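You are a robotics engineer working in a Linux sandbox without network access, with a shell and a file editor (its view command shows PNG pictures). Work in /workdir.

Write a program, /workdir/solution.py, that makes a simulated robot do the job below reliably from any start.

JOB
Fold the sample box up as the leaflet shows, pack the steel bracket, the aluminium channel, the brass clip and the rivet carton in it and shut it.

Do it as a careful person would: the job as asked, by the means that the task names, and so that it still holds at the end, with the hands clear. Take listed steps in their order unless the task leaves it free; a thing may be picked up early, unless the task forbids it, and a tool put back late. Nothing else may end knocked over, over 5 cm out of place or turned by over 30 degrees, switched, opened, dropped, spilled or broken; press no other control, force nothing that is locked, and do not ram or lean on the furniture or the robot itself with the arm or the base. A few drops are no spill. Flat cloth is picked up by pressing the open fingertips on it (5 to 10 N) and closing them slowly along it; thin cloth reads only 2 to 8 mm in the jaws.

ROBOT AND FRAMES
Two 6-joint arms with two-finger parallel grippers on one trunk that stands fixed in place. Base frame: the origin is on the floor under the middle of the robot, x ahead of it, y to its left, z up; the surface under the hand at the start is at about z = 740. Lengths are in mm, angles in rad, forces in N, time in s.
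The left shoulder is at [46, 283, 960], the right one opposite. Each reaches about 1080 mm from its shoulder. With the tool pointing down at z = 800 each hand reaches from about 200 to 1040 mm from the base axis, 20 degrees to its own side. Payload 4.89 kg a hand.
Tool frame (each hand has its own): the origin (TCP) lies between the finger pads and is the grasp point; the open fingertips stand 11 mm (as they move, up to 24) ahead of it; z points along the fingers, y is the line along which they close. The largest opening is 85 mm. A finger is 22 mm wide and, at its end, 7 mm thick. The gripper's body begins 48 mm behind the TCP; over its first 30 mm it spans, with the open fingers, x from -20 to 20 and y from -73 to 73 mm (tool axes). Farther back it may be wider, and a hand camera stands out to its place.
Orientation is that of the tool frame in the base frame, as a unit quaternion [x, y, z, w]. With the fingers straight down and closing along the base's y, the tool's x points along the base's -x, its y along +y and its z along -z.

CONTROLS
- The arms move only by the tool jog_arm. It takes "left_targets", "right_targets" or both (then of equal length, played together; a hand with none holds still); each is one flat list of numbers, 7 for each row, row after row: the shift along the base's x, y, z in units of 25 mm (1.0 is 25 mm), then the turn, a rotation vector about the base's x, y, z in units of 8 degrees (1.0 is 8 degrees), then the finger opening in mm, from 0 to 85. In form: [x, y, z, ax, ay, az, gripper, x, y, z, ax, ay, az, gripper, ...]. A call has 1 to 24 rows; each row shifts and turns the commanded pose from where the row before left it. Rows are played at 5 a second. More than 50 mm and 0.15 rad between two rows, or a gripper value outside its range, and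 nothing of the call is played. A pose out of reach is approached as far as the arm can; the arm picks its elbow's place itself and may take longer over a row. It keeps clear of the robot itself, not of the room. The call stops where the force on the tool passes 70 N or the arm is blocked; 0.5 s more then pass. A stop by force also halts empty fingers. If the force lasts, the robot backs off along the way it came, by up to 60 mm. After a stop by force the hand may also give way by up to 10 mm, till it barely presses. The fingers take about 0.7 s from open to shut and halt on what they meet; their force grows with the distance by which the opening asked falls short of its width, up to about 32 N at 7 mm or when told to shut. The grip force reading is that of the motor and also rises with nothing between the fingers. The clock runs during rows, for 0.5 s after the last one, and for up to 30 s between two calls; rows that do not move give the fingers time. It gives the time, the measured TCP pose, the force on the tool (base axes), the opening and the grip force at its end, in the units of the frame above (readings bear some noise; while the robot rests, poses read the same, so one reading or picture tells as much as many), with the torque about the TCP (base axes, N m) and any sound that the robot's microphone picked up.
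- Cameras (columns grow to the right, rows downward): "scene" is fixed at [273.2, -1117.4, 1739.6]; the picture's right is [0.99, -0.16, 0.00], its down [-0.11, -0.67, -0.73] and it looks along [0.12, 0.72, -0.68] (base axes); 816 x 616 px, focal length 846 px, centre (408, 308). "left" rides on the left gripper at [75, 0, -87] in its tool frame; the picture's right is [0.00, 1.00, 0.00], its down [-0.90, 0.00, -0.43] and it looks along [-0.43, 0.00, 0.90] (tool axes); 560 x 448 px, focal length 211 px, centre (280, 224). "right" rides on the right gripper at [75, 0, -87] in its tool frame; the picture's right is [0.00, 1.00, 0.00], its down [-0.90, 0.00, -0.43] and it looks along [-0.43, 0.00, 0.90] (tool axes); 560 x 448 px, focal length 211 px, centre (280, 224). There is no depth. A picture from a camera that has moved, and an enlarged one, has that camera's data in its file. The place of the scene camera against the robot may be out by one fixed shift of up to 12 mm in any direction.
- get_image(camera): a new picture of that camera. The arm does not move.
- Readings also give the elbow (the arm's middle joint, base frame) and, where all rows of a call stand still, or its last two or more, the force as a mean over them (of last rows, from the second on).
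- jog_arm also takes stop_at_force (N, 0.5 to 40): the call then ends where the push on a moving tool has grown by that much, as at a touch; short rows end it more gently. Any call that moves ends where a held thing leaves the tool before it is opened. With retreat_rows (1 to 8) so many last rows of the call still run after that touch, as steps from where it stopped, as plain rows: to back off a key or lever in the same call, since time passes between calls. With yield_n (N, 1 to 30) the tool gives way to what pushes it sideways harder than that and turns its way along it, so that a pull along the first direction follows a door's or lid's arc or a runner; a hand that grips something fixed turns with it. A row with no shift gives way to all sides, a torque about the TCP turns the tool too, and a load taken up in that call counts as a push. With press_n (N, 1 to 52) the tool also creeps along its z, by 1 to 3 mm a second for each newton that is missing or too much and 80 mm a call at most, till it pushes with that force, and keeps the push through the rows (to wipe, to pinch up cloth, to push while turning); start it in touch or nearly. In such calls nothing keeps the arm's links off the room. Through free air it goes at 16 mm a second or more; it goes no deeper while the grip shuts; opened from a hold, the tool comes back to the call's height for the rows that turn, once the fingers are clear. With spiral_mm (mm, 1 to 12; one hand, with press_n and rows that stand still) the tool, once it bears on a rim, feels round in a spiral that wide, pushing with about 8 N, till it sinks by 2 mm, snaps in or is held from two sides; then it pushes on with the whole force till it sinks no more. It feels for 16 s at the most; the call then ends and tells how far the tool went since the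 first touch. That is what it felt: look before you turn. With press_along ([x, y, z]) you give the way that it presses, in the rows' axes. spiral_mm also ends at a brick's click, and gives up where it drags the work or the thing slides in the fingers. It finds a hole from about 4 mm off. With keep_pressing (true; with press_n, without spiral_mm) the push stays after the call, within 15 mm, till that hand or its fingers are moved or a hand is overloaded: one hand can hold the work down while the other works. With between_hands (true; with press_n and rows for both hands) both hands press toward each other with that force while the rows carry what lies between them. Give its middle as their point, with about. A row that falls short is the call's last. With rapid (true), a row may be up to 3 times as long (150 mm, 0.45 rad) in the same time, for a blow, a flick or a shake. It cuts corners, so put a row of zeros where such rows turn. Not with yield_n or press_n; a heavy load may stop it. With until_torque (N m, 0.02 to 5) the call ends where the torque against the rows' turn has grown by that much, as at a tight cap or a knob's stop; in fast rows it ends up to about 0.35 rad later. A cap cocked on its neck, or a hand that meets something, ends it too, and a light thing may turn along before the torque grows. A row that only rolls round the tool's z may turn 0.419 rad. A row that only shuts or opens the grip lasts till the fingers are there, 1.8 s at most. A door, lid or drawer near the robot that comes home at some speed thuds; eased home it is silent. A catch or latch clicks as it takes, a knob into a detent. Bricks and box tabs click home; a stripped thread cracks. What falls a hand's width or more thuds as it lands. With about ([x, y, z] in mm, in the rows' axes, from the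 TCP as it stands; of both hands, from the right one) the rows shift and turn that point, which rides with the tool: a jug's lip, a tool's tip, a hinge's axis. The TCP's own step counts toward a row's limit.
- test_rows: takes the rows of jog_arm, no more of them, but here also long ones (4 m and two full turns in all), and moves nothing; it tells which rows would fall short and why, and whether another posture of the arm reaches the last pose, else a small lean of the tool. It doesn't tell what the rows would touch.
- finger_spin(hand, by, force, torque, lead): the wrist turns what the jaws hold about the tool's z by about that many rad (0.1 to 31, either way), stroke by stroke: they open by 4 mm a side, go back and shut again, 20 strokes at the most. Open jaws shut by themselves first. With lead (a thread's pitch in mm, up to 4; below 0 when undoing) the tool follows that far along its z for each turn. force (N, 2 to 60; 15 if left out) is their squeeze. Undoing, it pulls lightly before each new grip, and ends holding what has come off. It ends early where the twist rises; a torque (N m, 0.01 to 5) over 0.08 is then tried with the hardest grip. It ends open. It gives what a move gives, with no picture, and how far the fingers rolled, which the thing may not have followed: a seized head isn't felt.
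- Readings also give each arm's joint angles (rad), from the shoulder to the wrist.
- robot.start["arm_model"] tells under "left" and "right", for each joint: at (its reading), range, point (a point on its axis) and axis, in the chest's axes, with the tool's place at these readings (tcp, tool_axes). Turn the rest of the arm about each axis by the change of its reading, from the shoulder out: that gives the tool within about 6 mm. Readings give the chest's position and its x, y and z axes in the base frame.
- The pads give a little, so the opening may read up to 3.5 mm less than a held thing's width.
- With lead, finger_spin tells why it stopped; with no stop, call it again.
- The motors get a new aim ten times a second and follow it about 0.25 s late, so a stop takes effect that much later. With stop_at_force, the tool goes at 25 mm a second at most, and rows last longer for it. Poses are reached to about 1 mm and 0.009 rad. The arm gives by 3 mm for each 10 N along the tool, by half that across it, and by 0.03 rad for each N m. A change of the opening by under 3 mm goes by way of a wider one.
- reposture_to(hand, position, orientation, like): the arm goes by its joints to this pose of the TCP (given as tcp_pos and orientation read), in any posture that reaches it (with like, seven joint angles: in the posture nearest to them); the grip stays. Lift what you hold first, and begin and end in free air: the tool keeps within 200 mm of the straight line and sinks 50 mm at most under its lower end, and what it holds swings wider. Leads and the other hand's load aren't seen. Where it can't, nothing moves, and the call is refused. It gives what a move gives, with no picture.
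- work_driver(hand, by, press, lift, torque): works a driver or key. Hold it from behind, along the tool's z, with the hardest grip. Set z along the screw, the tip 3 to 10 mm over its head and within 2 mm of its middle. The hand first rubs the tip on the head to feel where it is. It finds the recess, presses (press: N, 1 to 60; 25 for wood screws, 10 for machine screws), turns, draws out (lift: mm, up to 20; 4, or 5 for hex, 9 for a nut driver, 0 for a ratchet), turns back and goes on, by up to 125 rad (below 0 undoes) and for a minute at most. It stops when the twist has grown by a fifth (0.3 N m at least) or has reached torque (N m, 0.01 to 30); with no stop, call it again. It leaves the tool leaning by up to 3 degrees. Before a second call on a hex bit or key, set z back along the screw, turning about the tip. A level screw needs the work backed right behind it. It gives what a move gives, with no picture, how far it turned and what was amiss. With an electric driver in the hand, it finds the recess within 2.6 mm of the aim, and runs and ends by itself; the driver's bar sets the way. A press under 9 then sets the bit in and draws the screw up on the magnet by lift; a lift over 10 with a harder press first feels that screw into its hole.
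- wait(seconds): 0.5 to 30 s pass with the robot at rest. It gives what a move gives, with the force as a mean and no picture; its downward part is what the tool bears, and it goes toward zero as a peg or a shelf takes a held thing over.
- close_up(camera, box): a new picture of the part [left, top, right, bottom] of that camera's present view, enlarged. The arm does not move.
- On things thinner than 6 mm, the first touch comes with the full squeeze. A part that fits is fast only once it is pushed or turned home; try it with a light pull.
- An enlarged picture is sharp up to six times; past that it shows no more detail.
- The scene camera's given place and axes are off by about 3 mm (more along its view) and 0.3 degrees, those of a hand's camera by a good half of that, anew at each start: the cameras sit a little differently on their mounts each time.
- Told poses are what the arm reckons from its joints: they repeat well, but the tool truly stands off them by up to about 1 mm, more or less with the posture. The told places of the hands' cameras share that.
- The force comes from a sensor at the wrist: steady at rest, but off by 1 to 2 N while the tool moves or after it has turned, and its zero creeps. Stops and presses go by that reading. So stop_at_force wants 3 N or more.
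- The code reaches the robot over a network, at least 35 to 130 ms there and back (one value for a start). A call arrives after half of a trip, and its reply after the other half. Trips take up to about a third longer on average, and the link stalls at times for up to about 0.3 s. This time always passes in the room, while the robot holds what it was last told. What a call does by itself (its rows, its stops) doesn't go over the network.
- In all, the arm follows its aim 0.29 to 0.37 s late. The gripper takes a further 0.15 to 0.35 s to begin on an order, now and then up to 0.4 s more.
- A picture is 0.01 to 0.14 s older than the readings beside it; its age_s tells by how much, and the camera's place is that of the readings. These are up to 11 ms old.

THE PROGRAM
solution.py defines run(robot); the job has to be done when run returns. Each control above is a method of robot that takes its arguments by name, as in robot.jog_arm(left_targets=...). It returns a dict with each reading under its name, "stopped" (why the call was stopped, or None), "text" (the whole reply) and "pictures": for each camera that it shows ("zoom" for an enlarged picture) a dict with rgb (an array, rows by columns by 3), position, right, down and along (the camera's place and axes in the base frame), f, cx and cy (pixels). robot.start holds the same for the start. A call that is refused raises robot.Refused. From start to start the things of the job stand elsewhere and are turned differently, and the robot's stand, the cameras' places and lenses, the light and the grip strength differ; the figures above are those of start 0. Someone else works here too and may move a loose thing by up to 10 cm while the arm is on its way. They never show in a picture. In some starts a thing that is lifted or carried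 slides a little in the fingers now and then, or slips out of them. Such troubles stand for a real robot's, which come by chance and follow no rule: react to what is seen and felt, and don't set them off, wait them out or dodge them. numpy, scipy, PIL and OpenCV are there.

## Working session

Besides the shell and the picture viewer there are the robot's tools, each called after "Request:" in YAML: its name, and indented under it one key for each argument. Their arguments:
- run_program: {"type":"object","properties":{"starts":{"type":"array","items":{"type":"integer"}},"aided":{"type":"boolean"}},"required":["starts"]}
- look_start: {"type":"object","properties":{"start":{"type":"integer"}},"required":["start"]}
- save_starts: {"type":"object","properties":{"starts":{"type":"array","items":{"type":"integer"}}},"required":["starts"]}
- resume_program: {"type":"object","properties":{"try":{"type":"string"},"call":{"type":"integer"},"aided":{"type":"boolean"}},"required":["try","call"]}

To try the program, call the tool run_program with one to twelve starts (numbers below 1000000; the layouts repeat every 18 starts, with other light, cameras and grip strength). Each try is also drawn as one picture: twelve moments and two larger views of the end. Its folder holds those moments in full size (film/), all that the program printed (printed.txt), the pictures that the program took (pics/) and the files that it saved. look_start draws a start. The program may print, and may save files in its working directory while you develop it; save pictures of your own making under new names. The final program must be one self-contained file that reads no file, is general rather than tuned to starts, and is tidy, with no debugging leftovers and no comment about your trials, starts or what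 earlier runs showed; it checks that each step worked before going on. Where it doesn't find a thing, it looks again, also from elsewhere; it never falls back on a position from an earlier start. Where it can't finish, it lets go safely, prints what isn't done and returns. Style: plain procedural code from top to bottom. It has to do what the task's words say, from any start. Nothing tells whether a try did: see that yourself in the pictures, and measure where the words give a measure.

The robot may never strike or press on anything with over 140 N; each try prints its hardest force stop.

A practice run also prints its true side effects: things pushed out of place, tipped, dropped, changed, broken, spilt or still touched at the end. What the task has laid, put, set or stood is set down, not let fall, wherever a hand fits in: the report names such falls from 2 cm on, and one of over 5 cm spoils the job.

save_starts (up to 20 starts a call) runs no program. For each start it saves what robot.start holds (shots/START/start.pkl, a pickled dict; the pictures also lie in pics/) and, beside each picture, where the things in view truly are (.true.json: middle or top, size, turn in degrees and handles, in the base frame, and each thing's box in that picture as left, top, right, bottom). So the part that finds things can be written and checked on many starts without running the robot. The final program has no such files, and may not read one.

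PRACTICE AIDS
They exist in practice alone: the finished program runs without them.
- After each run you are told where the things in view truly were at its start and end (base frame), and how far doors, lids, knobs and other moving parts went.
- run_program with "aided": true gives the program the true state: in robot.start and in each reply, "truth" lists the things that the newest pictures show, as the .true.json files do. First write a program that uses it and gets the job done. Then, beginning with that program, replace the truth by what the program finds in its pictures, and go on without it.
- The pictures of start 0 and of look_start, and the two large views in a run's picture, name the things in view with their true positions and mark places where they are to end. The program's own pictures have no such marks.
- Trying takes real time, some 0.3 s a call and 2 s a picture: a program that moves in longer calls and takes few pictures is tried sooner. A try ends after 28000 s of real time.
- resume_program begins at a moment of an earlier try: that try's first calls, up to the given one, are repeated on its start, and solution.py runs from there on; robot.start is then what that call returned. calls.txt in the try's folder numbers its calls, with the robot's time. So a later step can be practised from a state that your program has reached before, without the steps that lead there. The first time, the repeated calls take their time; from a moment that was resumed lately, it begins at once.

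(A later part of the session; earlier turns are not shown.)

Request:
run_program:
  starts: [2]
  aided: true

```text
start 2: the program crashed; ended at 3 s after 2 calls; force stops 0; side effects: none; picture: runs/002_start2/film.png
truly, at the start (base frame, mm): sample box middle [388.0, -233.0, 741.0], turned -163.0 degrees; steel bracket middle [427.0, 33.0, 749.0], turned 150.0 degrees; sample box inside top [389.0, -235.0, 743.0], turned -163.0 degrees; aluminium channel middle [402.0, 171.0, 749.0], turned -152.0 degrees; brass clip middle [503.0, 170.0, 749.0], turned 44.0 degrees; rivet carton middle [296.0, 48.0, 749.0], turned -14.0 degrees; box leaflet middle [700.0, -222.0, 873.0], turned -74.0 degrees; sample box left back ear middle [521.0, -308.0, 741.0], turned to 0.0 degrees (shut 90.0, open 0.0); sample box left side middle [489.0, -203.0, 741.0], turned to 0.0 degrees (shut 90.0, open 0.0); sample box back wall middle [420.0, -339.0, 741.0], turned to -0.0 degrees (shut 90.0, open 0.0); sample box left lid wing middle [543.0, -416.0, 741.0], turned to 0.0 degrees (shut 90.0, open 0.0); sample box lid middle [451.0, -440.0, 741.0], turned to 0.0 degrees (shut 90.0, open 0.0); sample box left front ear middle [457.0, -95.0, 741.0], turned to -0.0 degrees (shut 90.0, open 0.0); sample box right back ear middle [319.0, -369.0, 741.0], turned to 0.0 degrees (shut 90.0, open 0.0); sample box front wall middle [356.0, -127.0, 741.0], turned to -0.0 degrees (shut 90.0, open 0.0); sample box right side middle [287.0, -264.0, 741.0], turned to 0.0 degrees (shut 90.0, open 0.0)
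truly, at the end (base frame, mm): sample box middle [388.0, -233.0, 741.0], turned -163.0 degrees; steel bracket middle [427.0, 33.0, 749.0], turned 150.0 degrees; sample box inside top [389.0, -235.0, 743.0], turned -163.0 degrees; aluminium channel middle [402.0, 171.0, 749.0], turned -152.0 degrees; brass clip middle [503.0, 170.0, 749.0], turned 44.0 degrees
truly, parts that move: sample box left back ear turns from 90 (shut) to 0 (open) degrees: 0 at the start, 0 to 0 on the way, 0 at the end; sample box left side turns from 90 (shut) to 0 (open) degrees: 0 at the start, 0 to 0 on the way, 0 at the end; sample box back wall turns from 90 (shut) to 0 (open) degrees: -0 at the start, -0 to -0 on the way, -0 at the end; sample box left lid wing turns from 90 (shut) to 0 (open) degrees: 0 at the start, 0 to 0 on the way, 0 at the end; sample box lid turns from 90 (shut) to 0 (open) degrees: 0 at the start, 0 to 0 on the way, 0 at the end; sample box left front ear turns from 90 (shut) to 0 (open) degrees: -0 at the start, -0 to -0 on the way, -0 at the end; sample box right back ear turns from 90 (shut) to 0 (open) degrees: 0 at the start, 0 to 0 on the way, 0 at the end; sample box front wall turns from 90 (shut) to 0 (open) degrees: -0 at the start, -0 to -0 on the way, -0 at the end
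.7
left_tcp_pos: [639.8, 454.1, 1130.7]
left_orientation: [0.0, 1.0, -0.001, 0.0]
left_ft_force: [-0.2, -0.3, -0.4]
left_ft_torque: [0.05, -0.05, -0.02]
left_opening: 85.2
left_grip_force: 0.1
left_joint angles: [-0.293, 0.173, 0.0, 1.414, 1.587, 1.569, -0.293]
left_elbow: [131.9, 434.0, 1378.9]
right_tcp_pos: [364.4, -648.6, 1185.2]
right_orientation: [0.0, 1.0, 0.002, 0.001]
right_ft_force: [0.7, -0.4, -0.7]
right_ft_torque: [0.05, 0.09, 0.0]
right_opening: 85.2
right_grip_force: 0.2
right_joint angles: [-1.007, -0.312, 0.0, 1.721, 1.407, 1.567, -1.007]
right_elbow: [-3.9, -306.0, 1364.0]
left joints allow a turn about the tool's z of: [2.618, -3.316]
right joints allow a turn about the tool's z of: [4.014, -1.92]
chest position: [0.1, -0.1, 960.0]
chest axes: [[1.0, 0.0, -0.0001], [0.0, 1.0, 0.0], [0.0001, 0.0, 1.0]]
dict_keys(['stopped', 'text', 't', 'left_tcp_pos', 'left_orientation', 'left_ft_force', 'left_ft_torque', 'left_opening', 'left_grip_force', 'left_joint angles', 'left_elbow', 'right_tcp_pos', 'right_orientation', 'right_ft_force', 'right_ft_torque', 'right_opening', 'right_grip_force', 'right_joint angles', 'right_elbow', "left joints allow a turn about the tool's z of", "right joints allow a turn about the tool's z of", 'chest position', 'chest axes', 'truth', 'pictures'])
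{'name': 'sample box', 'centre': [388.0, -233.0, 741.0], 'size': [163.0, 173.0, 3.0], 'yaw': -163.0, 'tilt': 0, 'foot_top_z': [740.0, 743.0]}
{'name': 'steel bracket', 'centre': [427.0, 33.0, 749.0], 'size': [60.0, 34.0, 19.0], 'yaw': 150.0, 'tilt': 0, 'foot_top_z': [740.0, 759.0]}
{'name': 'sample box inside', 'top': [389.0, -235.0, 743.0], 'size': [136.0, 136.0], 'yaw': -163.0}
{'name': 'aluminium channel', 'centre': [402.0, 171.0, 749.0], 'size': [32.0, 56.0, 19.0], 'yaw': -152.0, 'tilt': 0, 'foot_top_z': [740.0, 759.0]}
{'name': 'brass clip', 'centre': [503.0, 170.0, 749.0], 'size': [34.0, 30.0, 19.0], 'yaw': 44.0, 'tilt': 0, 'foot_top_z': [740.0, 759.0]}
{'name': 'rivet carton', 'centre': [296.0, 48.0, 749.0], 'size': [55.0, 36.0, 19.0], 'yaw': -14.0, 'tilt': 0, 'foot_top_z': [740.0, 759.0]}
Traceback (most recent call last):
  File "solution.py", line 9, in run
    l,t,rr,b=T['box leaflet']['box']
             ~^^^^^^^^^^^^^^^
KeyError: 'box leaflet'
```

Request:
run_program:
  starts: [2]
  aided: true

```text
start 2: the program ran to its end; ended at 3 s after 11 calls; force stops 0; side effects: none; picture: runs/003_start2/film.png
truly, at the start (base frame, mm): sample box middle [388.0, -233.0, 741.0], turned -163.0 degrees; steel bracket middle [427.0, 33.0, 749.0], turned 150.0 degrees; sample box inside top [389.0, -235.0, 743.0], turned -163.0 degrees; aluminium channel middle [402.0, 171.0, 749.0], turned -152.0 degrees; brass clip middle [503.0, 170.0, 749.0], turned 44.0 degrees; rivet carton middle [296.0, 48.0, 749.0], turned -14.0 degrees; box leaflet middle [700.0, -222.0, 873.0], turned -74.0 degrees; sample box left back ear middle [521.0, -308.0, 741.0], turned to 0.0 degrees (shut 90.0, open 0.0); sample box left side middle [489.0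, -203.0, 741.0], turned to 0.0 degrees (shut 90.0, open 0.0); sample box back wall middle [420.0, -339.0, 741.0], turned to -0.0 degrees (shut 90.0, open 0.0); sample box left lid wing middle [543.0, -416.0, 741.0], turned to 0.0 degrees (shut 90.0, open 0.0); sample box lid middle [451.0, -440.0, 741.0], turned to 0.0 degrees (shut 90.0, open 0.0); sample box left front ear middle [457.0, -95.0, 741.0], turned to -0.0 degrees (shut 90.0, open 0.0); sample box right back ear middle [319.0, -369.0, 741.0], turned to 0.0 degrees (shut 90.0, open 0.0); sample box front wall middle [356.0, -127.0, 741.0], turned to -0.0 degrees (shut 90.0, open 0.0); sample box right side middle [287.0, -264.0, 741.0], turned to 0.0 degrees (shut 90.0, open 0.0)
truly, at the end (base frame, mm): sample box middle [388.0, -233.0, 741.0], turned -163.0 degrees; steel bracket middle [427.0, 33.0, 749.0], turned 150.0 degrees; sample box inside top [389.0, -235.0, 743.0], turned -163.0 degrees; aluminium channel middle [402.0, 171.0, 749.0], turned -152.0 degrees; brass clip middle [503.0, 170.0, 749.0], turned 44.0 degrees
truly, parts that move: sample box left back ear turns from 90 (shut) to 0 (open) degrees: 0 at the start, 0 to 0 on the way, 0 at the end; sample box left side turns from 90 (shut) to 0 (open) degrees: 0 at the start, 0 to 0 on the way, 0 at the end; sample box back wall turns from 90 (shut) to 0 (open) degrees: -0 at the start, -0 to -0 on the way, -0 at the end; sample box left lid wing turns from 90 (shut) to 0 (open) degrees: 0 at the start, 0 to 0 on the way, 0 at the end; sample box lid turns from 90 (shut) to 0 (open) degrees: 0 at the start, 0 to 0 on the way, 0 at the end; sample box left front ear turns from 90 (shut) to 0 (open) degrees: -0 at the start, -0 to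 -0 on the way, -0 at the end; sample box right back ear turns from 90 (shut) to 0 (open) degrees: 0 at the start, 0 to 0 on the way, 0 at the end; sample box front wall turns from 90 (shut) to 0 (open) degrees: -0 at the start, -0 to -0 on the way, -0 at the end
[]
{'name': 'sample box', 'centre': [388.0, -233.0, 741.0], 'size': [163.0, 173.0, 3.0], 'yaw': -163.0, 'tilt': 0, 'foot_top_z': [740.0, 743.0]}
{'name': 'steel bracket', 'centre': [427.0, 33.0, 749.0], 'size': [60.0, 34.0, 19.0], 'yaw': 150.0, 'tilt': 0, 'foot_top_z': [740.0, 759.0]}
{'name': 'sample box inside', 'top': [389.0, -235.0, 743.0], 'size': [136.0, 136.0], 'yaw': -163.0}
{'name': 'aluminium channel', 'centre': [402.0, 171.0, 749.0], 'size': [32.0, 56.0, 19.0], 'yaw': -152.0, 'tilt': 0, 'foot_top_z': [740.0, 759.0]}
{'name': 'brass clip', 'centre': [503.0, 170.0, 749.0], 'size': [34.0, 30.0, 19.0], 'yaw': 44.0, 'tilt': 0, 'foot_top_z': [740.0, 759.0]}
{'name': 'rivet carton', 'centre': [296.0, 48.0, 749.0], 'size': [55.0, 36.0, 19.0], 'yaw': -14.0, 'tilt': 0, 'foot_top_z': [740.0, 759.0]}
1.96 times; it has an f, cx and cy of its own (616, 816, 3)
```

```bash
cd /workdir; ls -R runs | tail -60
```

```text
runs/002_start2/pics:
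000_left.json
000_left.png
000_right.json
000_right.png
000_scene.json
000_scene.png
002_scene.json
002_scene.png

runs/003_start2:
calls.txt
film
film.png
pics
printed.txt
solution.py

runs/003_start2/film:
00_0s.png
01_0s.png
02_0s.png
03_3s.png
04_3s.png
05_3s.png
06_3s.png
07_3s.png
08_3s.png
09_3s.png
10_3s.png
11_3s.png

runs/003_start2/pics:
000_left.json
000_left.png
000_right.json
000_right.png
000_scene.json
000_scene.png
002_scene.json
002_scene.png
003_zoom.json
003_zoom.png
004_zoom.json
004_zoom.png
005_zoom.json
005_zoom.png
006_zoom.json
006_zoom.png
007_zoom.json
007_zoom.png
008_zoom.json
008_zoom.png
009_zoom.json
009_zoom.png
010_zoom.json
010_zoom.png
011_zoom.json
011_zoom.png
```

```bash
cd /workdir; cat > mont.py <<'E'
import sys
from PIL import Image
out=sys.argv[1]; n=int(sys.argv[2]); sc=float(sys.argv[3]); fs=sys.argv[4:]
ims=[Image.open(f).convert('RGB') for f in fs]
w=max(i.width for i in ims);h=max(i.height for i in ims)
W=Image.new('RGB',(w*n,h*((len(ims)+n-1)//n)))
for i,m in enumerate(ims): W.paste(m,(w*(i%n),h*(i//n)))
W.resize((int(W.width*sc),int(W.height*sc)),Image.LANCZOS).save(out)
E
P=runs/003_start2/pics; python3 mont.py pics/a.png 2 1 $P/00[4-7]_zoom.png;  python3 mont.py pics/b.png 2 1 $P/00[89]_zoom.png $P/01[01]_zoom.png
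```

```text
(no output)
```

View /workdir/pics/a.png

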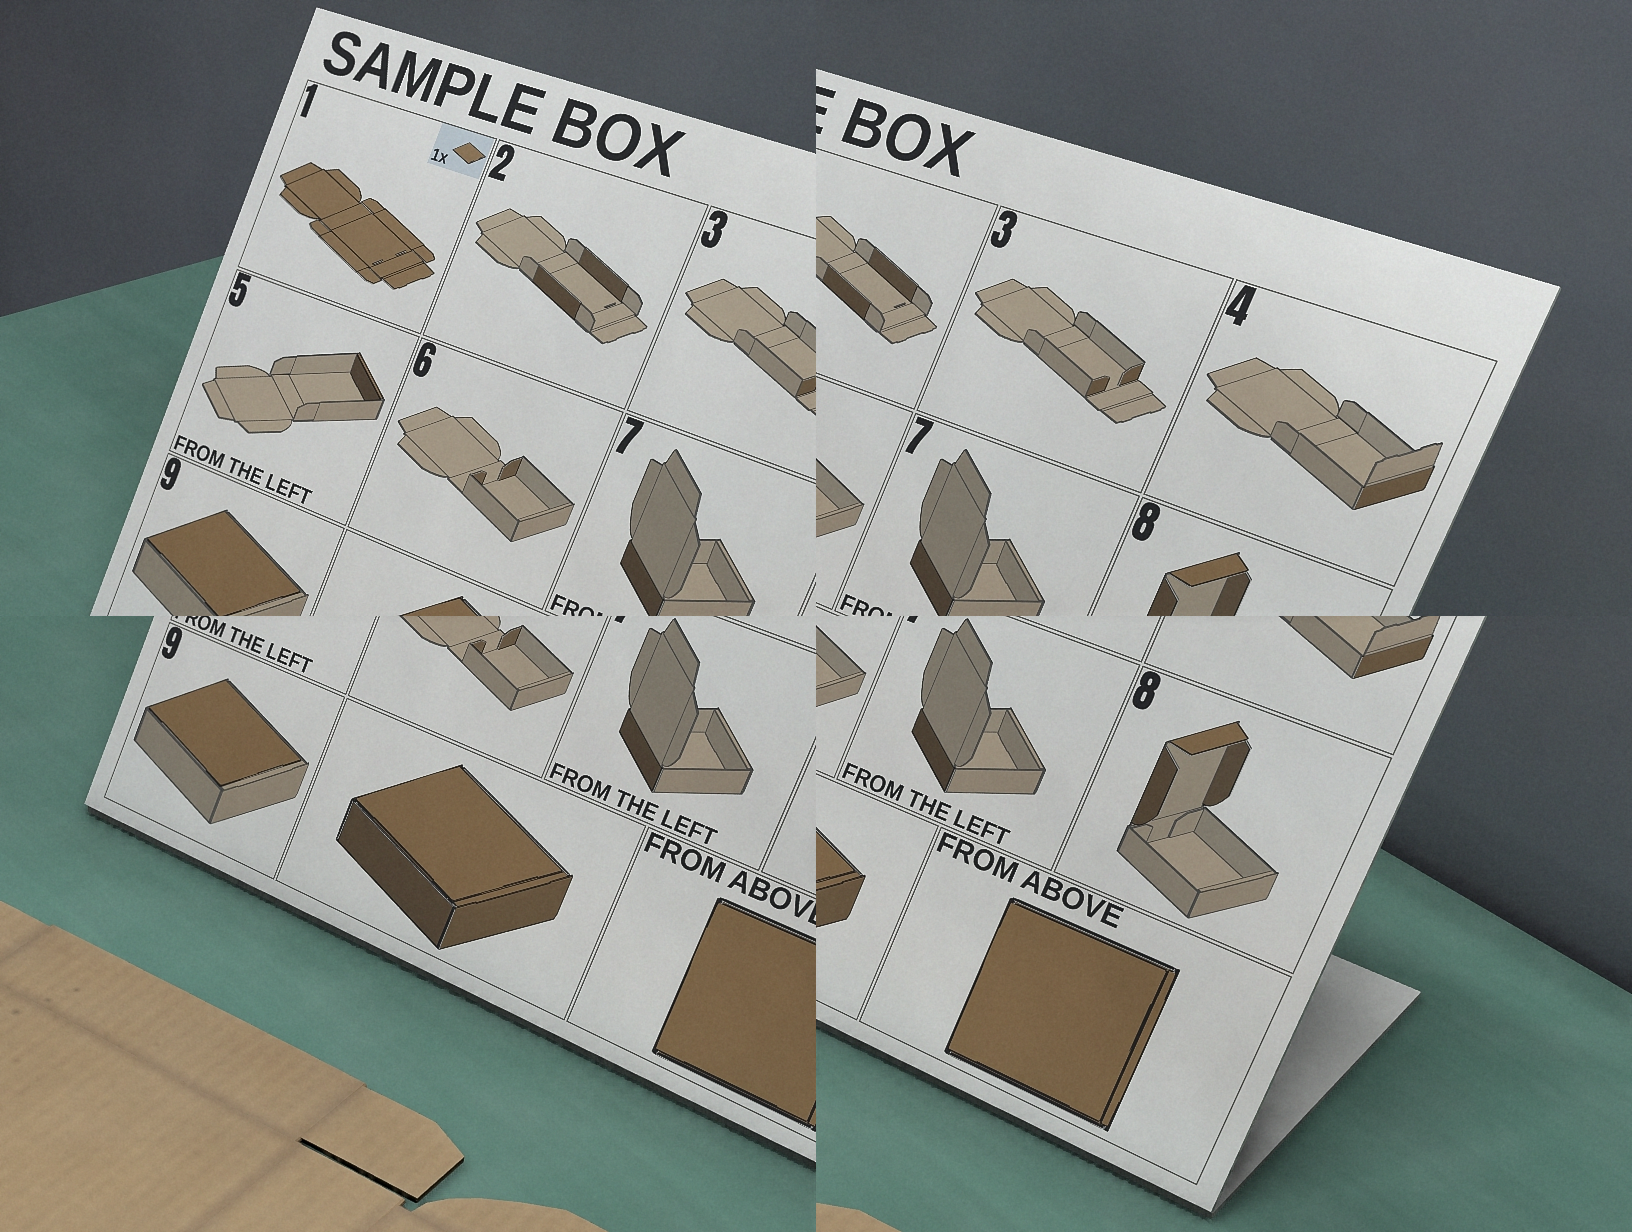

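View /workdir/pics/b.png

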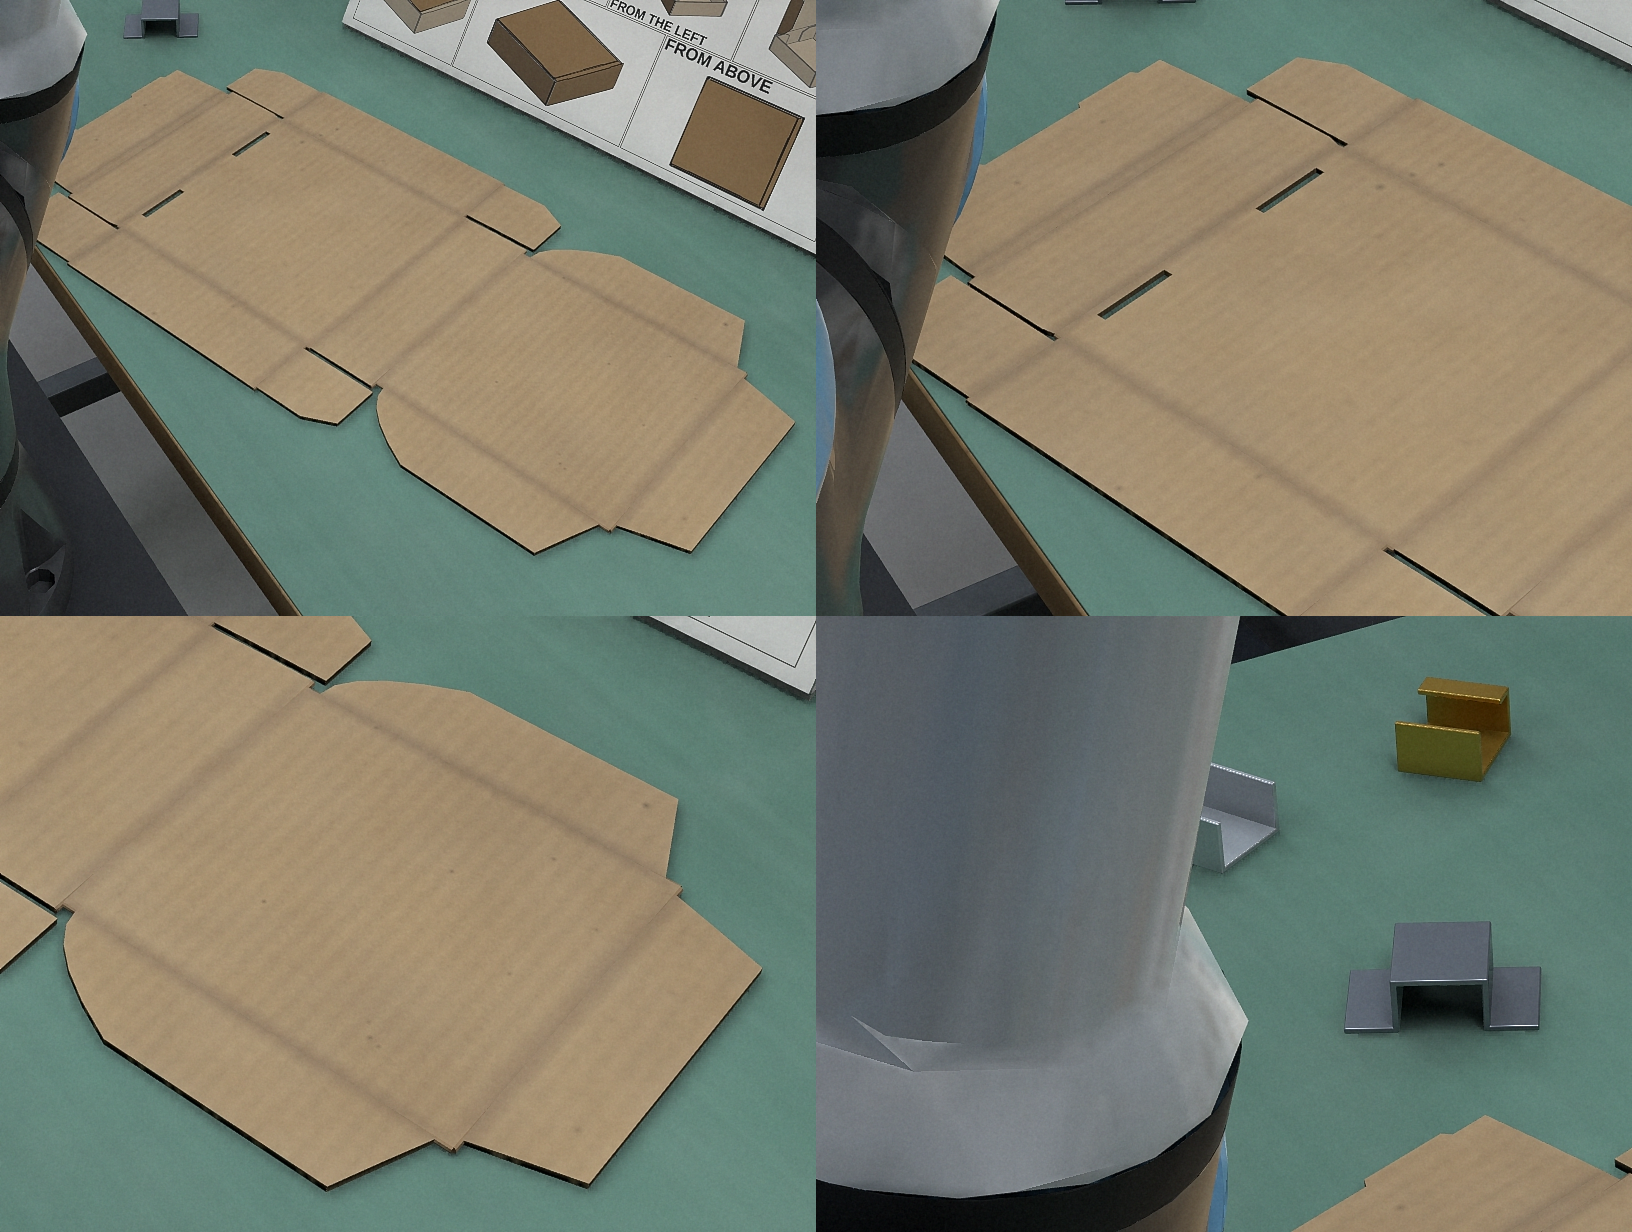

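```bash
cd /workdir; cat runs/003_start2/calls.txt; ls -la --time-style=full-iso runs/*; cat > geo.py <<'E'
import json,numpy as np,collections
A=collections.defaultdict(lambda:collections.defaultdict(list))
for s in range(18):
    d={}
    for c in ['scene','left','right']:
        L=json.load(open(f'shots/{s}/pics/000_{c}.true.json'))['things']
        for t in L: d[t['name']]=t
    b=d['sample box'];th=np.radians(b['yaw']-180);R=np.array([[np.cos(th),np.sin(th),0],[-np.sin(th),np.cos(th),0],[0,0,1]])
    for n,t in d.items():
        if n.startswith('sample box'):
            for k in ['centre','pivot','top']:
                if k in t: A[n][k].append(R@(np.array(t[k])-b['centre']))
            if 'handles' in t: A[n]['h'].append(R@(np.array(t['handles'][0])-b['centre']))
            if 'shut_open' in t: A[n]['so'].append(t['shut_open'])
for n in A: print(n,{k:(np.round(np.mean(v,0),1).tolist(),len(v)) for k,v in A[n].items()})
E
python3 geo.py
cat > rect.py <<'E'
import json,numpy as np,cv2,sys
def load(f):
    c=json.load(open(f+'.json'));c={k:np.array(v) for k,v in c.items()};c['rgb']=cv2.imread(f+'.png')[:,:,::-1];return c
def proj(c,P):
    d=P-c['position'];z=d@c['along'];return np.stack([c['cx']+c['f']*(d@c['right'])/z,c['cy']+c['f']*(d@c['down'])/z],-1)
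def rect(c,ctr,th,xr,yr,z,s):
    Y,X=np.meshgrid(np.arange(yr[0],yr[1],1/s),np.arange(xr[0],xr[1],1/s))
    P=np.stack([ctr[0]+X*np.cos(th)-Y*np.sin(th),ctr[1]+X*np.sin(th)+Y*np.cos(th),X*0+z],-1)
    uv=(proj(c,P)-0.5).astype(np.float32)
    return cv2.remap(np.ascontiguousarray(c['rgb']),uv[...,0],uv[...,1],cv2.INTER_CUBIC)
E
```

```text
1 2.7 s jog_arm
2 2.8 s get_image
3 2.8 s close_up
4 2.9 s close_up
5 3.0 s close_up
6 3.1 s close_up
7 3.1 s close_up
8 3.2 s close_up
9 3.3 s close_up
10 3.4 s close_up
11 3.4 s close_up
runs/002_start2:
total 836
drwxr-xr-x 4 agent agent   4096 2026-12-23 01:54:41.337985369 +0000 .
drwxr-xr-x 4 agent agent   4096 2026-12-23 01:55:24.549983428 +0000 ..
-rw-r--r-- 1 agent agent     34 1970-01-01 00:00:00.000000000 +0000 calls.txt
drwxr-xr-x 2 agent agent   4096 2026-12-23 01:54:41.329985369 +0000 film
-rw-r--r-- 1 agent agent 825552 1970-01-01 00:00:00.000000000 +0000 film.png
drwxr-xr-x 2 agent agent   4096 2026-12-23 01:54:34.581345774 +0000 pics
-rw-r--r-- 1 agent agent   2504 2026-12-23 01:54:34.605985671 +0000 printed.txt
-rw-r--r-- 1 agent agent    865 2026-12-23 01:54:29.696317586 +0000 solution.py

runs/003_start2:
total 856
drwxr-xr-x 4 agent agent   4096 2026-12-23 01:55:44.085982551 +0000 .
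drwxr-xr-x 4 agent agent   4096 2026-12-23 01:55:24.549983428 +0000 ..
-rw-r--r-- 1 agent agent    189 1970-01-01 00:00:00.000000000 +0000 calls.txt
drwxr-xr-x 2 agent agent   4096 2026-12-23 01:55:44.061982552 +0000 film
-rw-r--r-- 1 agent agent 847044 1970-01-01 00:00:00.000000000 +0000 film.png
drwxr-xr-x 2 agent agent   4096 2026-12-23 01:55:37.408832529 +0000 pics
-rw-r--r-- 1 agent agent    871 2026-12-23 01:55:29.625983200 +0000 printed.txt
-rw-r--r-- 1 agent agent    845 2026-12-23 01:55:24.557643763 +0000 solution.py
sample box {'centre': ([0.0, 0.0, 0.0], 18)}
sample box inside {'top': ([-0.0, -1.7, 2.0], 18)}
sample box left side {'centre': ([105.6, -0.4, 0.0], 18), 'pivot': ([81.4, -0.2, 0.0], 18), 'so': ([90.0, 0.0], 18)}
sample box left back ear {'centre': ([105.3, -110.6, 0.0], 17), 'pivot': ([106.0, -83.6, 0.0], 17), 'h': ([95.4, -131.1, 0.0], 17), 'so': ([90.0, 0.0], 17)}
sample box left front ear {'centre': ([105.7, 112.4, 0.0], 16), 'pivot': ([106.4, 82.9, 0.0], 16), 'h': ([96.2, 134.9, 0.0], 16), 'so': ([90.0, 0.0], 16)}
sample box back wall {'centre': ([-0.3, -110.7, 0.0], 18), 'pivot': ([-0.3, -86.6, 0.0], 18), 'so': ([90.0, 0.0], 18)}
sample box front wall {'centre': ([0.3, 110.7, 0.0], 15), 'pivot': ([0.0, 86.6, 0.0], 15), 'so': ([90.0, 0.0], 15)}
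sample box wall top {'centre': ([0.4, 138.2, 0.0], 10), 'pivot': ([0.1, 134.6, 0.0], 10), 'so': ([90.0, 0.0], 10)}
sample box inner wall {'centre': ([0.4, 165.1, 0.0], 12), 'pivot': ([0.3, 141.4, 0.0], 12), 'h': ([0.4, 180.7, 0.0], 12), 'so': ([90.0, 0.0], 12)}
sample box right side {'centre': ([-105.8, -0.1, 0.0], 10), 'pivot': ([-81.6, 0.1, 0.0], 10), 'so': ([90.0, 0.0], 10)}
sample box left lid wing {'centre': ([95.0, -219.9, 0.0], 16), 'pivot': ([76.5, -216.6, 0.0], 16), 'h': ([108.3, -230.7, 0.0], 16), 'so': ([90.0, 0.0], 16)}
sample box lid {'centre': ([-0.7, -216.1, 0.0], 12), 'pivot': ([-0.4, -134.7, 0.0], 12), 'so': ([90.0, 0.0], 12)}
sample box lid flap {'centre': ([-0.9, -317.4, 0.0], 5), 'pivot': ([-0.8, -297.9, 0.0], 5), 'h': ([-0.4, -330.0, 0.0], 5), 'so': ([90.0, 0.0], 5)}
sample box right back ear {'centre': ([-105.8, -110.1, 0.0], 7), 'pivot': ([-106.5, -83.0, 0.0], 7), 'h': ([-101.5, -130.6, 0.0], 7), 'so': ([90.0, 0.0], 7)}
sample box right lid wing {'centre': ([-96.2, -219.3, 0.0], 5), 'pivot': ([-77.9, -216.4, 0.0], 5), 'h': ([-109.9, -230.1, 0.0], 5), 'so': ([90.0, 0.0], 5)}
sample box right front ear {'centre': ([-105.6, 112.6, 0.0], 3), 'pivot': ([-106.4, 83.1, 0.0], 3), 'h': ([-101.4, 135.3, 0.0], 3), 'so': ([90.0, 0.0], 3)}
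```

```bash
cd /workdir; cat > lib.py <<'E'
import numpy as np, time
from scipy.spatial.transform import Rotation as Rot
HANDS=('left','right')
S={}
def init(robot,ctr=None,th=None,grip=None):
    S['robot']=robot; S['last']=robot.start; S['t0']=time.time()
    for h in HANDS: sync(h); S[h]['g']=min(85,robot.start[h+'_opening']) if grip is None else grip[HANDS.index(h)]
    if ctr is not None: setbox(ctr,th)
def setbox(ctr,th):
    S['c']=np.array([ctr[0],ctr[1],740.]); S['R']=Rot.from_euler('z',th,degrees=True)
def sync(h):
    r=S['last']; S.setdefault(h,{}); S[h]['p']=np.array(r[h+'_tcp_pos']); S[h]['R']=Rot.from_quat(r[h+'_orientation'])
def W(p): return S['c']+S['R'].apply(p)
def B(p): return S['R'].inv().apply(np.array(p)-S['c'])
def ori(yaw=0,lean=0,toward=0):
    "tool down, spun by yaw; wrist leaned by lean toward azimuth (box frame, degrees)"
    a=np.radians(toward)
    return Rot.from_rotvec(np.radians(lean)*np.array([-np.sin(a),np.cos(a),0]))*Rot.from_euler('z',yaw,degrees=True)*Rot.from_quat([0,1,0,0])
def P(p,R,g,off=(0,0,0),n=1):
    "waypoint in box frame: tool point off at p"
    return (W(np.array(p,float)-R.apply(off)),S['R']*R,g,n)
def rows(paths,step=45,turn=0.14):
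    out={h:[] for h in paths}; cur={h:(S[h]['p'],S[h]['R'],S[h]['g']) for h in paths}
    N=max(len(v) for v in paths.values())
    for i in range(N):
        n=1;d={}
        for h,v in paths.items():
            p,R,g,m=v[min(i,len(v)-1)]
            dp=p-cur[h][0];dr=(R*cur[h][1].inv()).as_rotvec();d[h]=(dp,dr,cur[h][2],g)
            n=max(n,m if i<len(v) else 1,int(np.ceil(np.linalg.norm(dp)/step)),int(np.ceil(np.linalg.norm(dr)/turn)))
            cur[h]=(p,R,g)
        for h in paths:
            dp,dr,g0,g=d[h]
            for k in range(n): out[h].append([*(dp/n/25),*(np.degrees(dr)/n/8),g])
    return out,cur
def go(left=None,right=None,tag='',step=45,turn=0.14,**kw):
    paths={h:(v if isinstance(v,list) else [v]) for h,v in (('left',left),('right',right)) if v is not None}
    out,cur=rows(paths,step,turn)
    n=len(next(iter(out.values())))
    for i in range(0,n,24):
        r=S['robot'].jog_arm(**{h+'_targets':[float(x) for row in v[i:i+24] for x in row] for h,v in out.items()},**kw)
        S['last']=r
        extra=[l for l in r['text'].split('\n') if not l.startswith(('t:','left_','right_','chest','left joints','right joints'))]
        if extra: print('   !',' | '.join(extra)[:400])
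        if r['stopped']: break
    for h in paths:
        S[h]['p'],S[h]['R'],S[h]['g']=cur[h]
    if tag is not None: report(tag,paths)
    for h in paths:
        if r['stopped'] or 'press_n' in kw or 'yield_n' in kw: sync(h)
    return r
def report(tag,hs=HANDS):
    r=S['last'];s=f"{tag} t{r['t']:.0f}/{time.time()-S['t0']:.0f}"
    for h in hs:
        e=S['R'].inv().apply(np.array(r[h+'_tcp_pos'])-S[h]['p']);a=np.degrees((Rot.from_quat(r[h+'_orientation'])*S[h]['R'].inv()).magnitude())
        s+=f" {h[0]} p{f(B(r[h+'_tcp_pos']))} e{f(e)} a{a:.1f} F{f(S['R'].inv().apply(r[h+'_ft_force']))} g{r[h+'_opening']}"
    print(s)
def f(v): return '('+','.join(f'{x:.1f}' for x in v)+')'
def project(c,p):
    d=np.array(p)-c['position'];z=d@c['along'];return np.stack([c['cx']+c['f']*(d@c['right'])/z,c['cy']+c['f']*(d@c['down'])/z],-1)
def truth(r):
    s=''
    for t in r.get('truth',[]):
        if t['name']=='sample box': s+=f" box{f(B(t['centre']))} yaw{t['yaw']} tilt{t['tilt']};"
        elif 'now' in t: s+=f" {t['name'][11:]}={t['now']:.0f};"
    print('   T',s)
def zoom(p=(0,0,20),half=150,cam='scene'):
    if cam!='scene' or 'cam' not in S:
        c=S['robot'].start['pictures'].get('scene') if cam=='scene' else None
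        c=c or S['robot'].get_image(camera=cam)['pictures'][cam]
        if cam=='scene': S['cam']=c
    else: c=S['cam']
    u,v=project(c,W(p));k=half*c['f']/((W(p)-c['position'])@c['along']);H,Wd=c['rgb'].shape[:2]
    r=S['robot'].close_up(camera=cam,box=[int(max(0,u-k*1.32)),int(max(0,v-k)),int(min(Wd,u+k*1.32)),int(min(H,v+k))])
    truth(r);return r
E
cat > solution.py <<'E'
import sys; sys.path.insert(0,'/workdir')
from lib import *
def run(robot):
    init(robot,(458,-70),-1)
    truth(robot.start)
    zoom((0,-50,0),260);zoom((0,100,0),130);zoom((0,-60,0),130);zoom((0,-240,0),130)
    c=S['cam']
    # show the gripper to the scene camera from two sides
    for g in (0,85):
      for yaw in (0,90):
        R=ori(yaw,60,-90)
        go(right=P((0,-100,150),R,g),tag='show')
        go(right=P((0,-100,150),R,g,n=4),tag='show')
        print(S['last']['right_tcp_pos'],S['last']['right_orientation'])
        zoom(np.array((0,-100,150))+R.apply((0,0,-90)),150)
        zoom(np.array((0,-100,150))+R.apply((0,0,-20)),70)
E
```

```text
(no output)
```

Request:
run_program:
  starts: [10]
  aided: true

```text
start 10: the program ran to its end; ended at 19 s after 20 calls; force stops 0; side effects: none; picture: runs/004_start10/film.png
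truly, at the start (base frame, mm): sample box middle [458.0, -70.0, 741.0], turned 179.0 degrees; steel bracket middle [309.0, 122.0, 749.0], turned 63.0 degrees; sample box inside top [458.0, -72.0, 743.0], turned 179.0 degrees; aluminium channel middle [380.0, 311.0, 749.0], turned -77.0 degrees; brass clip middle [407.0, 166.0, 749.0], turned 112.0 degrees; rivet carton middle [293.0, 238.0, 749.0], turned -120.0 degrees; box leaflet middle [763.0, -105.0, 873.0], turned -83.0 degrees; sample box left side middle [564.0, -73.0, 741.0], turned to 0.0 degrees (shut 90.0, open 0.0); sample box left back ear middle [561.0, -183.0, 741.0], turned to 0.0 degrees (shut 90.0, open 0.0); sample box inner wall middle [462.0, 95.0, 741.0], turned to 0.0 degrees (shut 90.0, open 0.0); sample box left front ear middle [566.0, 40.0, 741.0], turned to -0.0 degrees (shut 90.0, open 0.0); sample box wall top middle [461.0, 68.0, 741.0], turned to -0.0 degrees (shut 90.0, open 0.0); sample box back wall middle [455.0, -181.0, 741.0], turned to -0.0 degrees (shut 90.0, open 0.0); sample box left lid wing middle [548.0, -292.0, 741.0], turned to 0.0 degrees (shut 90.0, open 0.0); sample box front wall middle [461.0, 40.0, 741.0], turned to -0.0 degrees (shut 90.0, open 0.0); sample box lid middle [453.0, -286.0, 741.0], turned to 0.0 degrees (shut 90.0, open 0.0)
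truly, at the end (base frame, mm): sample box middle [458.0, -70.0, 741.0], turned 179.0 degrees; steel bracket middle [309.0, 122.0, 749.0], turned 63.0 degrees; sample box inside top [458.0, -72.0, 743.0], turned 179.0 degrees; aluminium channel middle [380.0, 311.0, 749.0], turned -77.0 degrees; brass clip middle [407.0, 166.0, 749.0], turned 112.0 degrees; rivet carton middle [293.0, 238.0, 749.0], turned -120.0 degrees; sample box back wall middle [455.0, -181.0, 741.0], turned to -0.0 degrees (shut 90.0, open 0.0); sample box left back ear middle [561.0, -183.0, 741.0], turned to 0.0 degrees (shut 90.0, open 0.0); sample box right back ear middle [350.0, -178.0, 741.0], turned to 0.0 degrees (shut 90.0, open 0.0); sample box lid middle [453.0, -286.0, 741.0], turned to 0.0 degrees (shut 90.0, open 0.0); sample box left side middle [564.0, -73.0, 741.0], turned to 0.0 degrees (shut 90.0, open 0.0); sample box right side middle [352.0, -68.0, 741.0], turned to 0.0 degrees (shut 90.0, open 0.0); sample box left lid wing middle [548.0, -292.0, 741.0], turned to 0.0 degrees (shut 90.0, open 0.0); sample box right lid wing middle [357.0, -287.0, 741.0], turned to 0.0 degrees (shut 90.0, open 0.0); sample box front wall middle [461.0, 40.0, 741.0], turned to -0.0 degrees (shut 90.0, open 0.0); sample box lid flap middle [450.0, -387.0, 741.0], turned to 0.0 degrees (shut 90.0, open 0.0)
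truly, parts that move: sample box left side turns from 90 (shut) to 0 (open) degrees: 0 at the start, 0 to 0 on the way, 0 at the end; sample box left back ear turns from 90 (shut) to 0 (open) degrees: 0 at the start, 0 to 0 on the way, 0 at the end; sample box inner wall turns from 90 (shut) to 0 (open) degrees: 0 at the start, 0 to 0 on the way, 0 at the end; sample box left front ear turns from 90 (shut) to 0 (open) degrees: -0 at the start, -0 to -0 on the way, -0 at the end; sample box wall top turns from 90 (shut) to 0 (open) degrees: -0 at the start, -0 to -0 on the way, -0 at the end; sample box back wall turns from 90 (shut) to 0 (open) degrees: -0 at the start, -0 to -0 on the way, -0 at the end; sample box left lid wing turns from 90 (shut) to 0 (open) degrees: 0 at the start, 0 to 0 on the way, 0 at the end; sample box front wall turns from 90 (shut) to 0 (open) degrees: -0 at the start, -0 to -0 on the way, -0 at the end
back wall=-0; left lid wing=0; front wall=-0; lid=0;
   T  box(0.0,0.0,1.0) yaw179.0 tilt0; left side=0; left back ear=0; inner wall=0; left front ear=-0; wall top=-0; back wall=-0; left lid wing=0; front wall=-0; lid=0;
show t3/6 r p(0.2,-99.7,150.0) e(0.2,0.3,0.0) a0.4 F(1.0,-1.2,-2.2) g0.0
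show t4/7 r p(0.1,-99.7,149.9) e(0.1,0.3,-0.1) a0.3 F(1.1,-0.8,-2.1) g0.0
[456.4, -169.7, 889.9] [0.009, 0.867, 0.499, 0.006]
   T  box(0.0,0.0,1.0) yaw179.0 tilt0; back wall=-0; left back ear=0; right back ear=0; lid=0; left side=0; right side=0; left lid wing=0; right lid wing=0; front wall=-0; lid flap=0;
   T  box(0.0,0.0,1.0) yaw179.0 tilt0; back wall=-0; left back ear=0; right back ear=0; lid=0; left side=0; right side=0; left lid wing=0; right lid wing=0; front wall=-0; lid flap=0;
show t8/13 r p(0.2,-99.6,149.8) e(0.2,0.4,-0.2) a0.2 F(2.7,-1.9,0.0) g0.0
show t9/15 r p(0.3,-99.6,149.8) e(0.3,0.4,-0.2) a0.3 F(2.4,-2.0,0.3) g0.0
[456.6, -169.6, 889.8] [-0.606, 0.619, 0.352, 0.356]
   T  box(0.0,0.0,1.0) yaw179.0 tilt0; back wall=-0; left back ear=0; right back ear=0; lid=0; left side=0; right side=0; left lid wing=0; right lid wing=0; front wall=-0; lid flap=0;
   T  box(0.0,0.0,1.0) yaw179.0 tilt0; back wall=-0; left back ear=0; right back ear=0; lid=0; left side=0; right side=0; left lid wing=0; right lid wing=0; front wall=-0; lid flap=0;
show t12/20 r p(0.1,-99.7,150.1) e(0.1,0.3,0.1) a0.2 F(0.8,-1.0,-2.5) g85.3
show t14/22 r p(0.1,-99.7,150.0) e(0.1,0.3,0.0) a0.2 F(0.5,-1.1,-2.1) g85.3
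[456.4, -169.7, 890.0] [0.007, 0.865, 0.501, 0.004]
   T  box(0.0,0.0,1.0) yaw179.0 tilt0; back wall=-0; left back ear=0; right back ear=0; lid=0; left side=0; right side=0; left lid wing=0; right lid wing=0; front wall=-0; lid flap=0;
   T  box(0.0,0.0,1.0) yaw179.0 tilt0; back wall=-0; left back ear=0; right back ear=0; lid=0; left side=0; right side=0; left lid wing=0; right lid wing=0; front wall=-0; lid flap=0;
show t17/28 r p(0.0,-99.5,150.0) e(0.0,0.5,0.0) a0.3 F(2.4,-2.1,0.1) g85.3
show t19/29 r p(0.2,-99.5,150.0) e(0.2,0.5,0.0) a0.3 F(2.3,-1.9,0.0) g85.3
[456.5, -169.5, 890.0] [-0.607, 0.617, 0.352, 0.355]
   T  box(0.0,0.0,1.0) yaw179.0 tilt0; back wall=-0; left back ear=0; right back ear=0; lid=0; left side=0; right side=0; left lid wing=0; right lid wing=0; front wall=-0; lid flap=0;
   T  box(0.0,0.0,1.0) yaw179.0 tilt0; back wall=-0; left back ear=0; right back ear=0; lid=0; left side=0; right side=0; left lid wing=0; right lid wing=0; front wall=-0; lid flap=0;
```

```bash
cd /workdir; cat > t.py <<'E'
from rect import *
from scipy.spatial.transform import Rotation as Rot
d='runs/004_start10/pics/'
s=3
ims=[rect(load(d+f'00{i}_zoom'),(458,-70),np.radians(-1.4),(-150,150),(-360,210),743,s) for i in (1,2,3,4)]
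im=ims[0].copy()
for m in ims[1:]:
    k=cv2.erode((m.sum(2)>0).astype(np.uint8),np.ones((7,7)))>0; im[k]=m[k]
np.save('blank.npy',im)
mask=((im[...,0].astype(int)-im[...,1])>-2).astype(np.uint8)
cs,_=cv2.findContours(mask,cv2.RETR_CCOMP,cv2.CHAIN_APPROX_NONE)
for c in cs:
    if cv2.contourArea(c)>300:
        a=cv2.approxPolyDP(c,2.5,True)[:,0]/s+[-150,-360]; print(np.round(a,1).tolist())
cv2.imwrite('pics/a.png',np.transpose(im,(1,0,2))[:,:,::-1])
# gripper
import glob
fs=sorted(glob.glob(d+'*zoom.png'))[4:]
Q=[[0.009, 0.867, 0.499, 0.006],[-0.606, 0.619, 0.352, 0.356]]*2
out=[]
for i in range(4):
    c=load(fs[2*i][:-4]);R=Rot.from_quat(Q[i]).as_matrix()
    Z,A=np.meshgrid(np.arange(-200,50,1/2.5),np.arange(-110,130,1/2.5),indexing='ij')
    ax=R[:,1] if abs(R[:,1]@c['along'])<abs(R[:,0]@c['along']) else R[:,0]
    Pp=np.array([456.4,-169.7,890])+Z[...,None]*R[:,2]+A[...,None]*ax
    uv=proj(c,Pp).astype(np.float32);out.append(c['rgb'])
cv2.imwrite('pics/b.png',((np.vstack([np.hstack(out[:2]),np.hstack(out[2:])])[:,:,::-1]/255.)**0.6*255).astype(np.uint8))
E
python3 t.py
```

```text
[[-125.3, -262.0], [-126.0, -141.3], [-88.0, -129.7], [-86.0, -123.7], [-80.0, -123.3], [-64.7, -84.0], [26.0, -83.3], [53.7, -98.7], [63.7, -107.7], [69.3, -117.0], [70.3, -122.0], [75.3, -122.7], [76.0, -119.0], [77.7, -118.3], [119.7, -118.7], [127.7, -117.0], [127.0, -115.3], [75.3, -115.7], [72.7, -114.7], [72.7, -82.7], [92.3, -72.3], [126.3, -72.3], [127.3, -70.7], [161.0, -69.7], [295.3, -69.3], [297.0, -71.3], [335.0, -70.7], [354.7, -80.3], [355.3, -81.7], [355.3, -113.0], [354.7, -114.0], [344.7, -114.3], [347.7, -115.7], [349.0, -120.0], [399.0, -122.3], [400.0, -123.7], [400.0, -135.7], [403.0, -138.7], [403.0, -169.0], [400.0, -172.0], [400.3, -226.0], [403.3, -228.7], [403.7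, -247.3], [403.3, -259.3], [400.3, -262.7], [400.3, -275.0], [349.3, -278.3], [348.3, -282.7], [306.0, -283.0], [301.3, -281.7], [297.0, -282.7], [297.7, -284.7], [343.0, -284.0], [356.0, -285.0], [356.3, -316.7], [336.7, -327.3], [298.3, -327.7], [296.7, -329.7], [129.0, -330.3], [126.3, -328.3], [94.7, -328.7], [73.7, -318.0], [73.7, -286.0], [126.7, -285.7], [128.3, -284.0], [125.3, -282.3], [78.0, -282.7], [75.7, -279.0], [71.0, -280.0], [70.0, -286.3], [66.0, -292.3], [55.3, -302.7], [42.0, -311.3], [27.3, -318.3], [-62.7, -318.7], [-78.7, -280.3], [-85.0, -279.7], [-86.0, -274.7], [-87.7, -273.3]]
[[290.3, -172.7], [294.7, -172.0], [294.7, -137.3], [293.3, -136.0], [289.7, -137.3]]
[[291.3, -263.0], [295.0, -262.3], [294.3, -226.0], [291.0, -226.3], [290.0, -229.3], [290.3, -262.0]]
```

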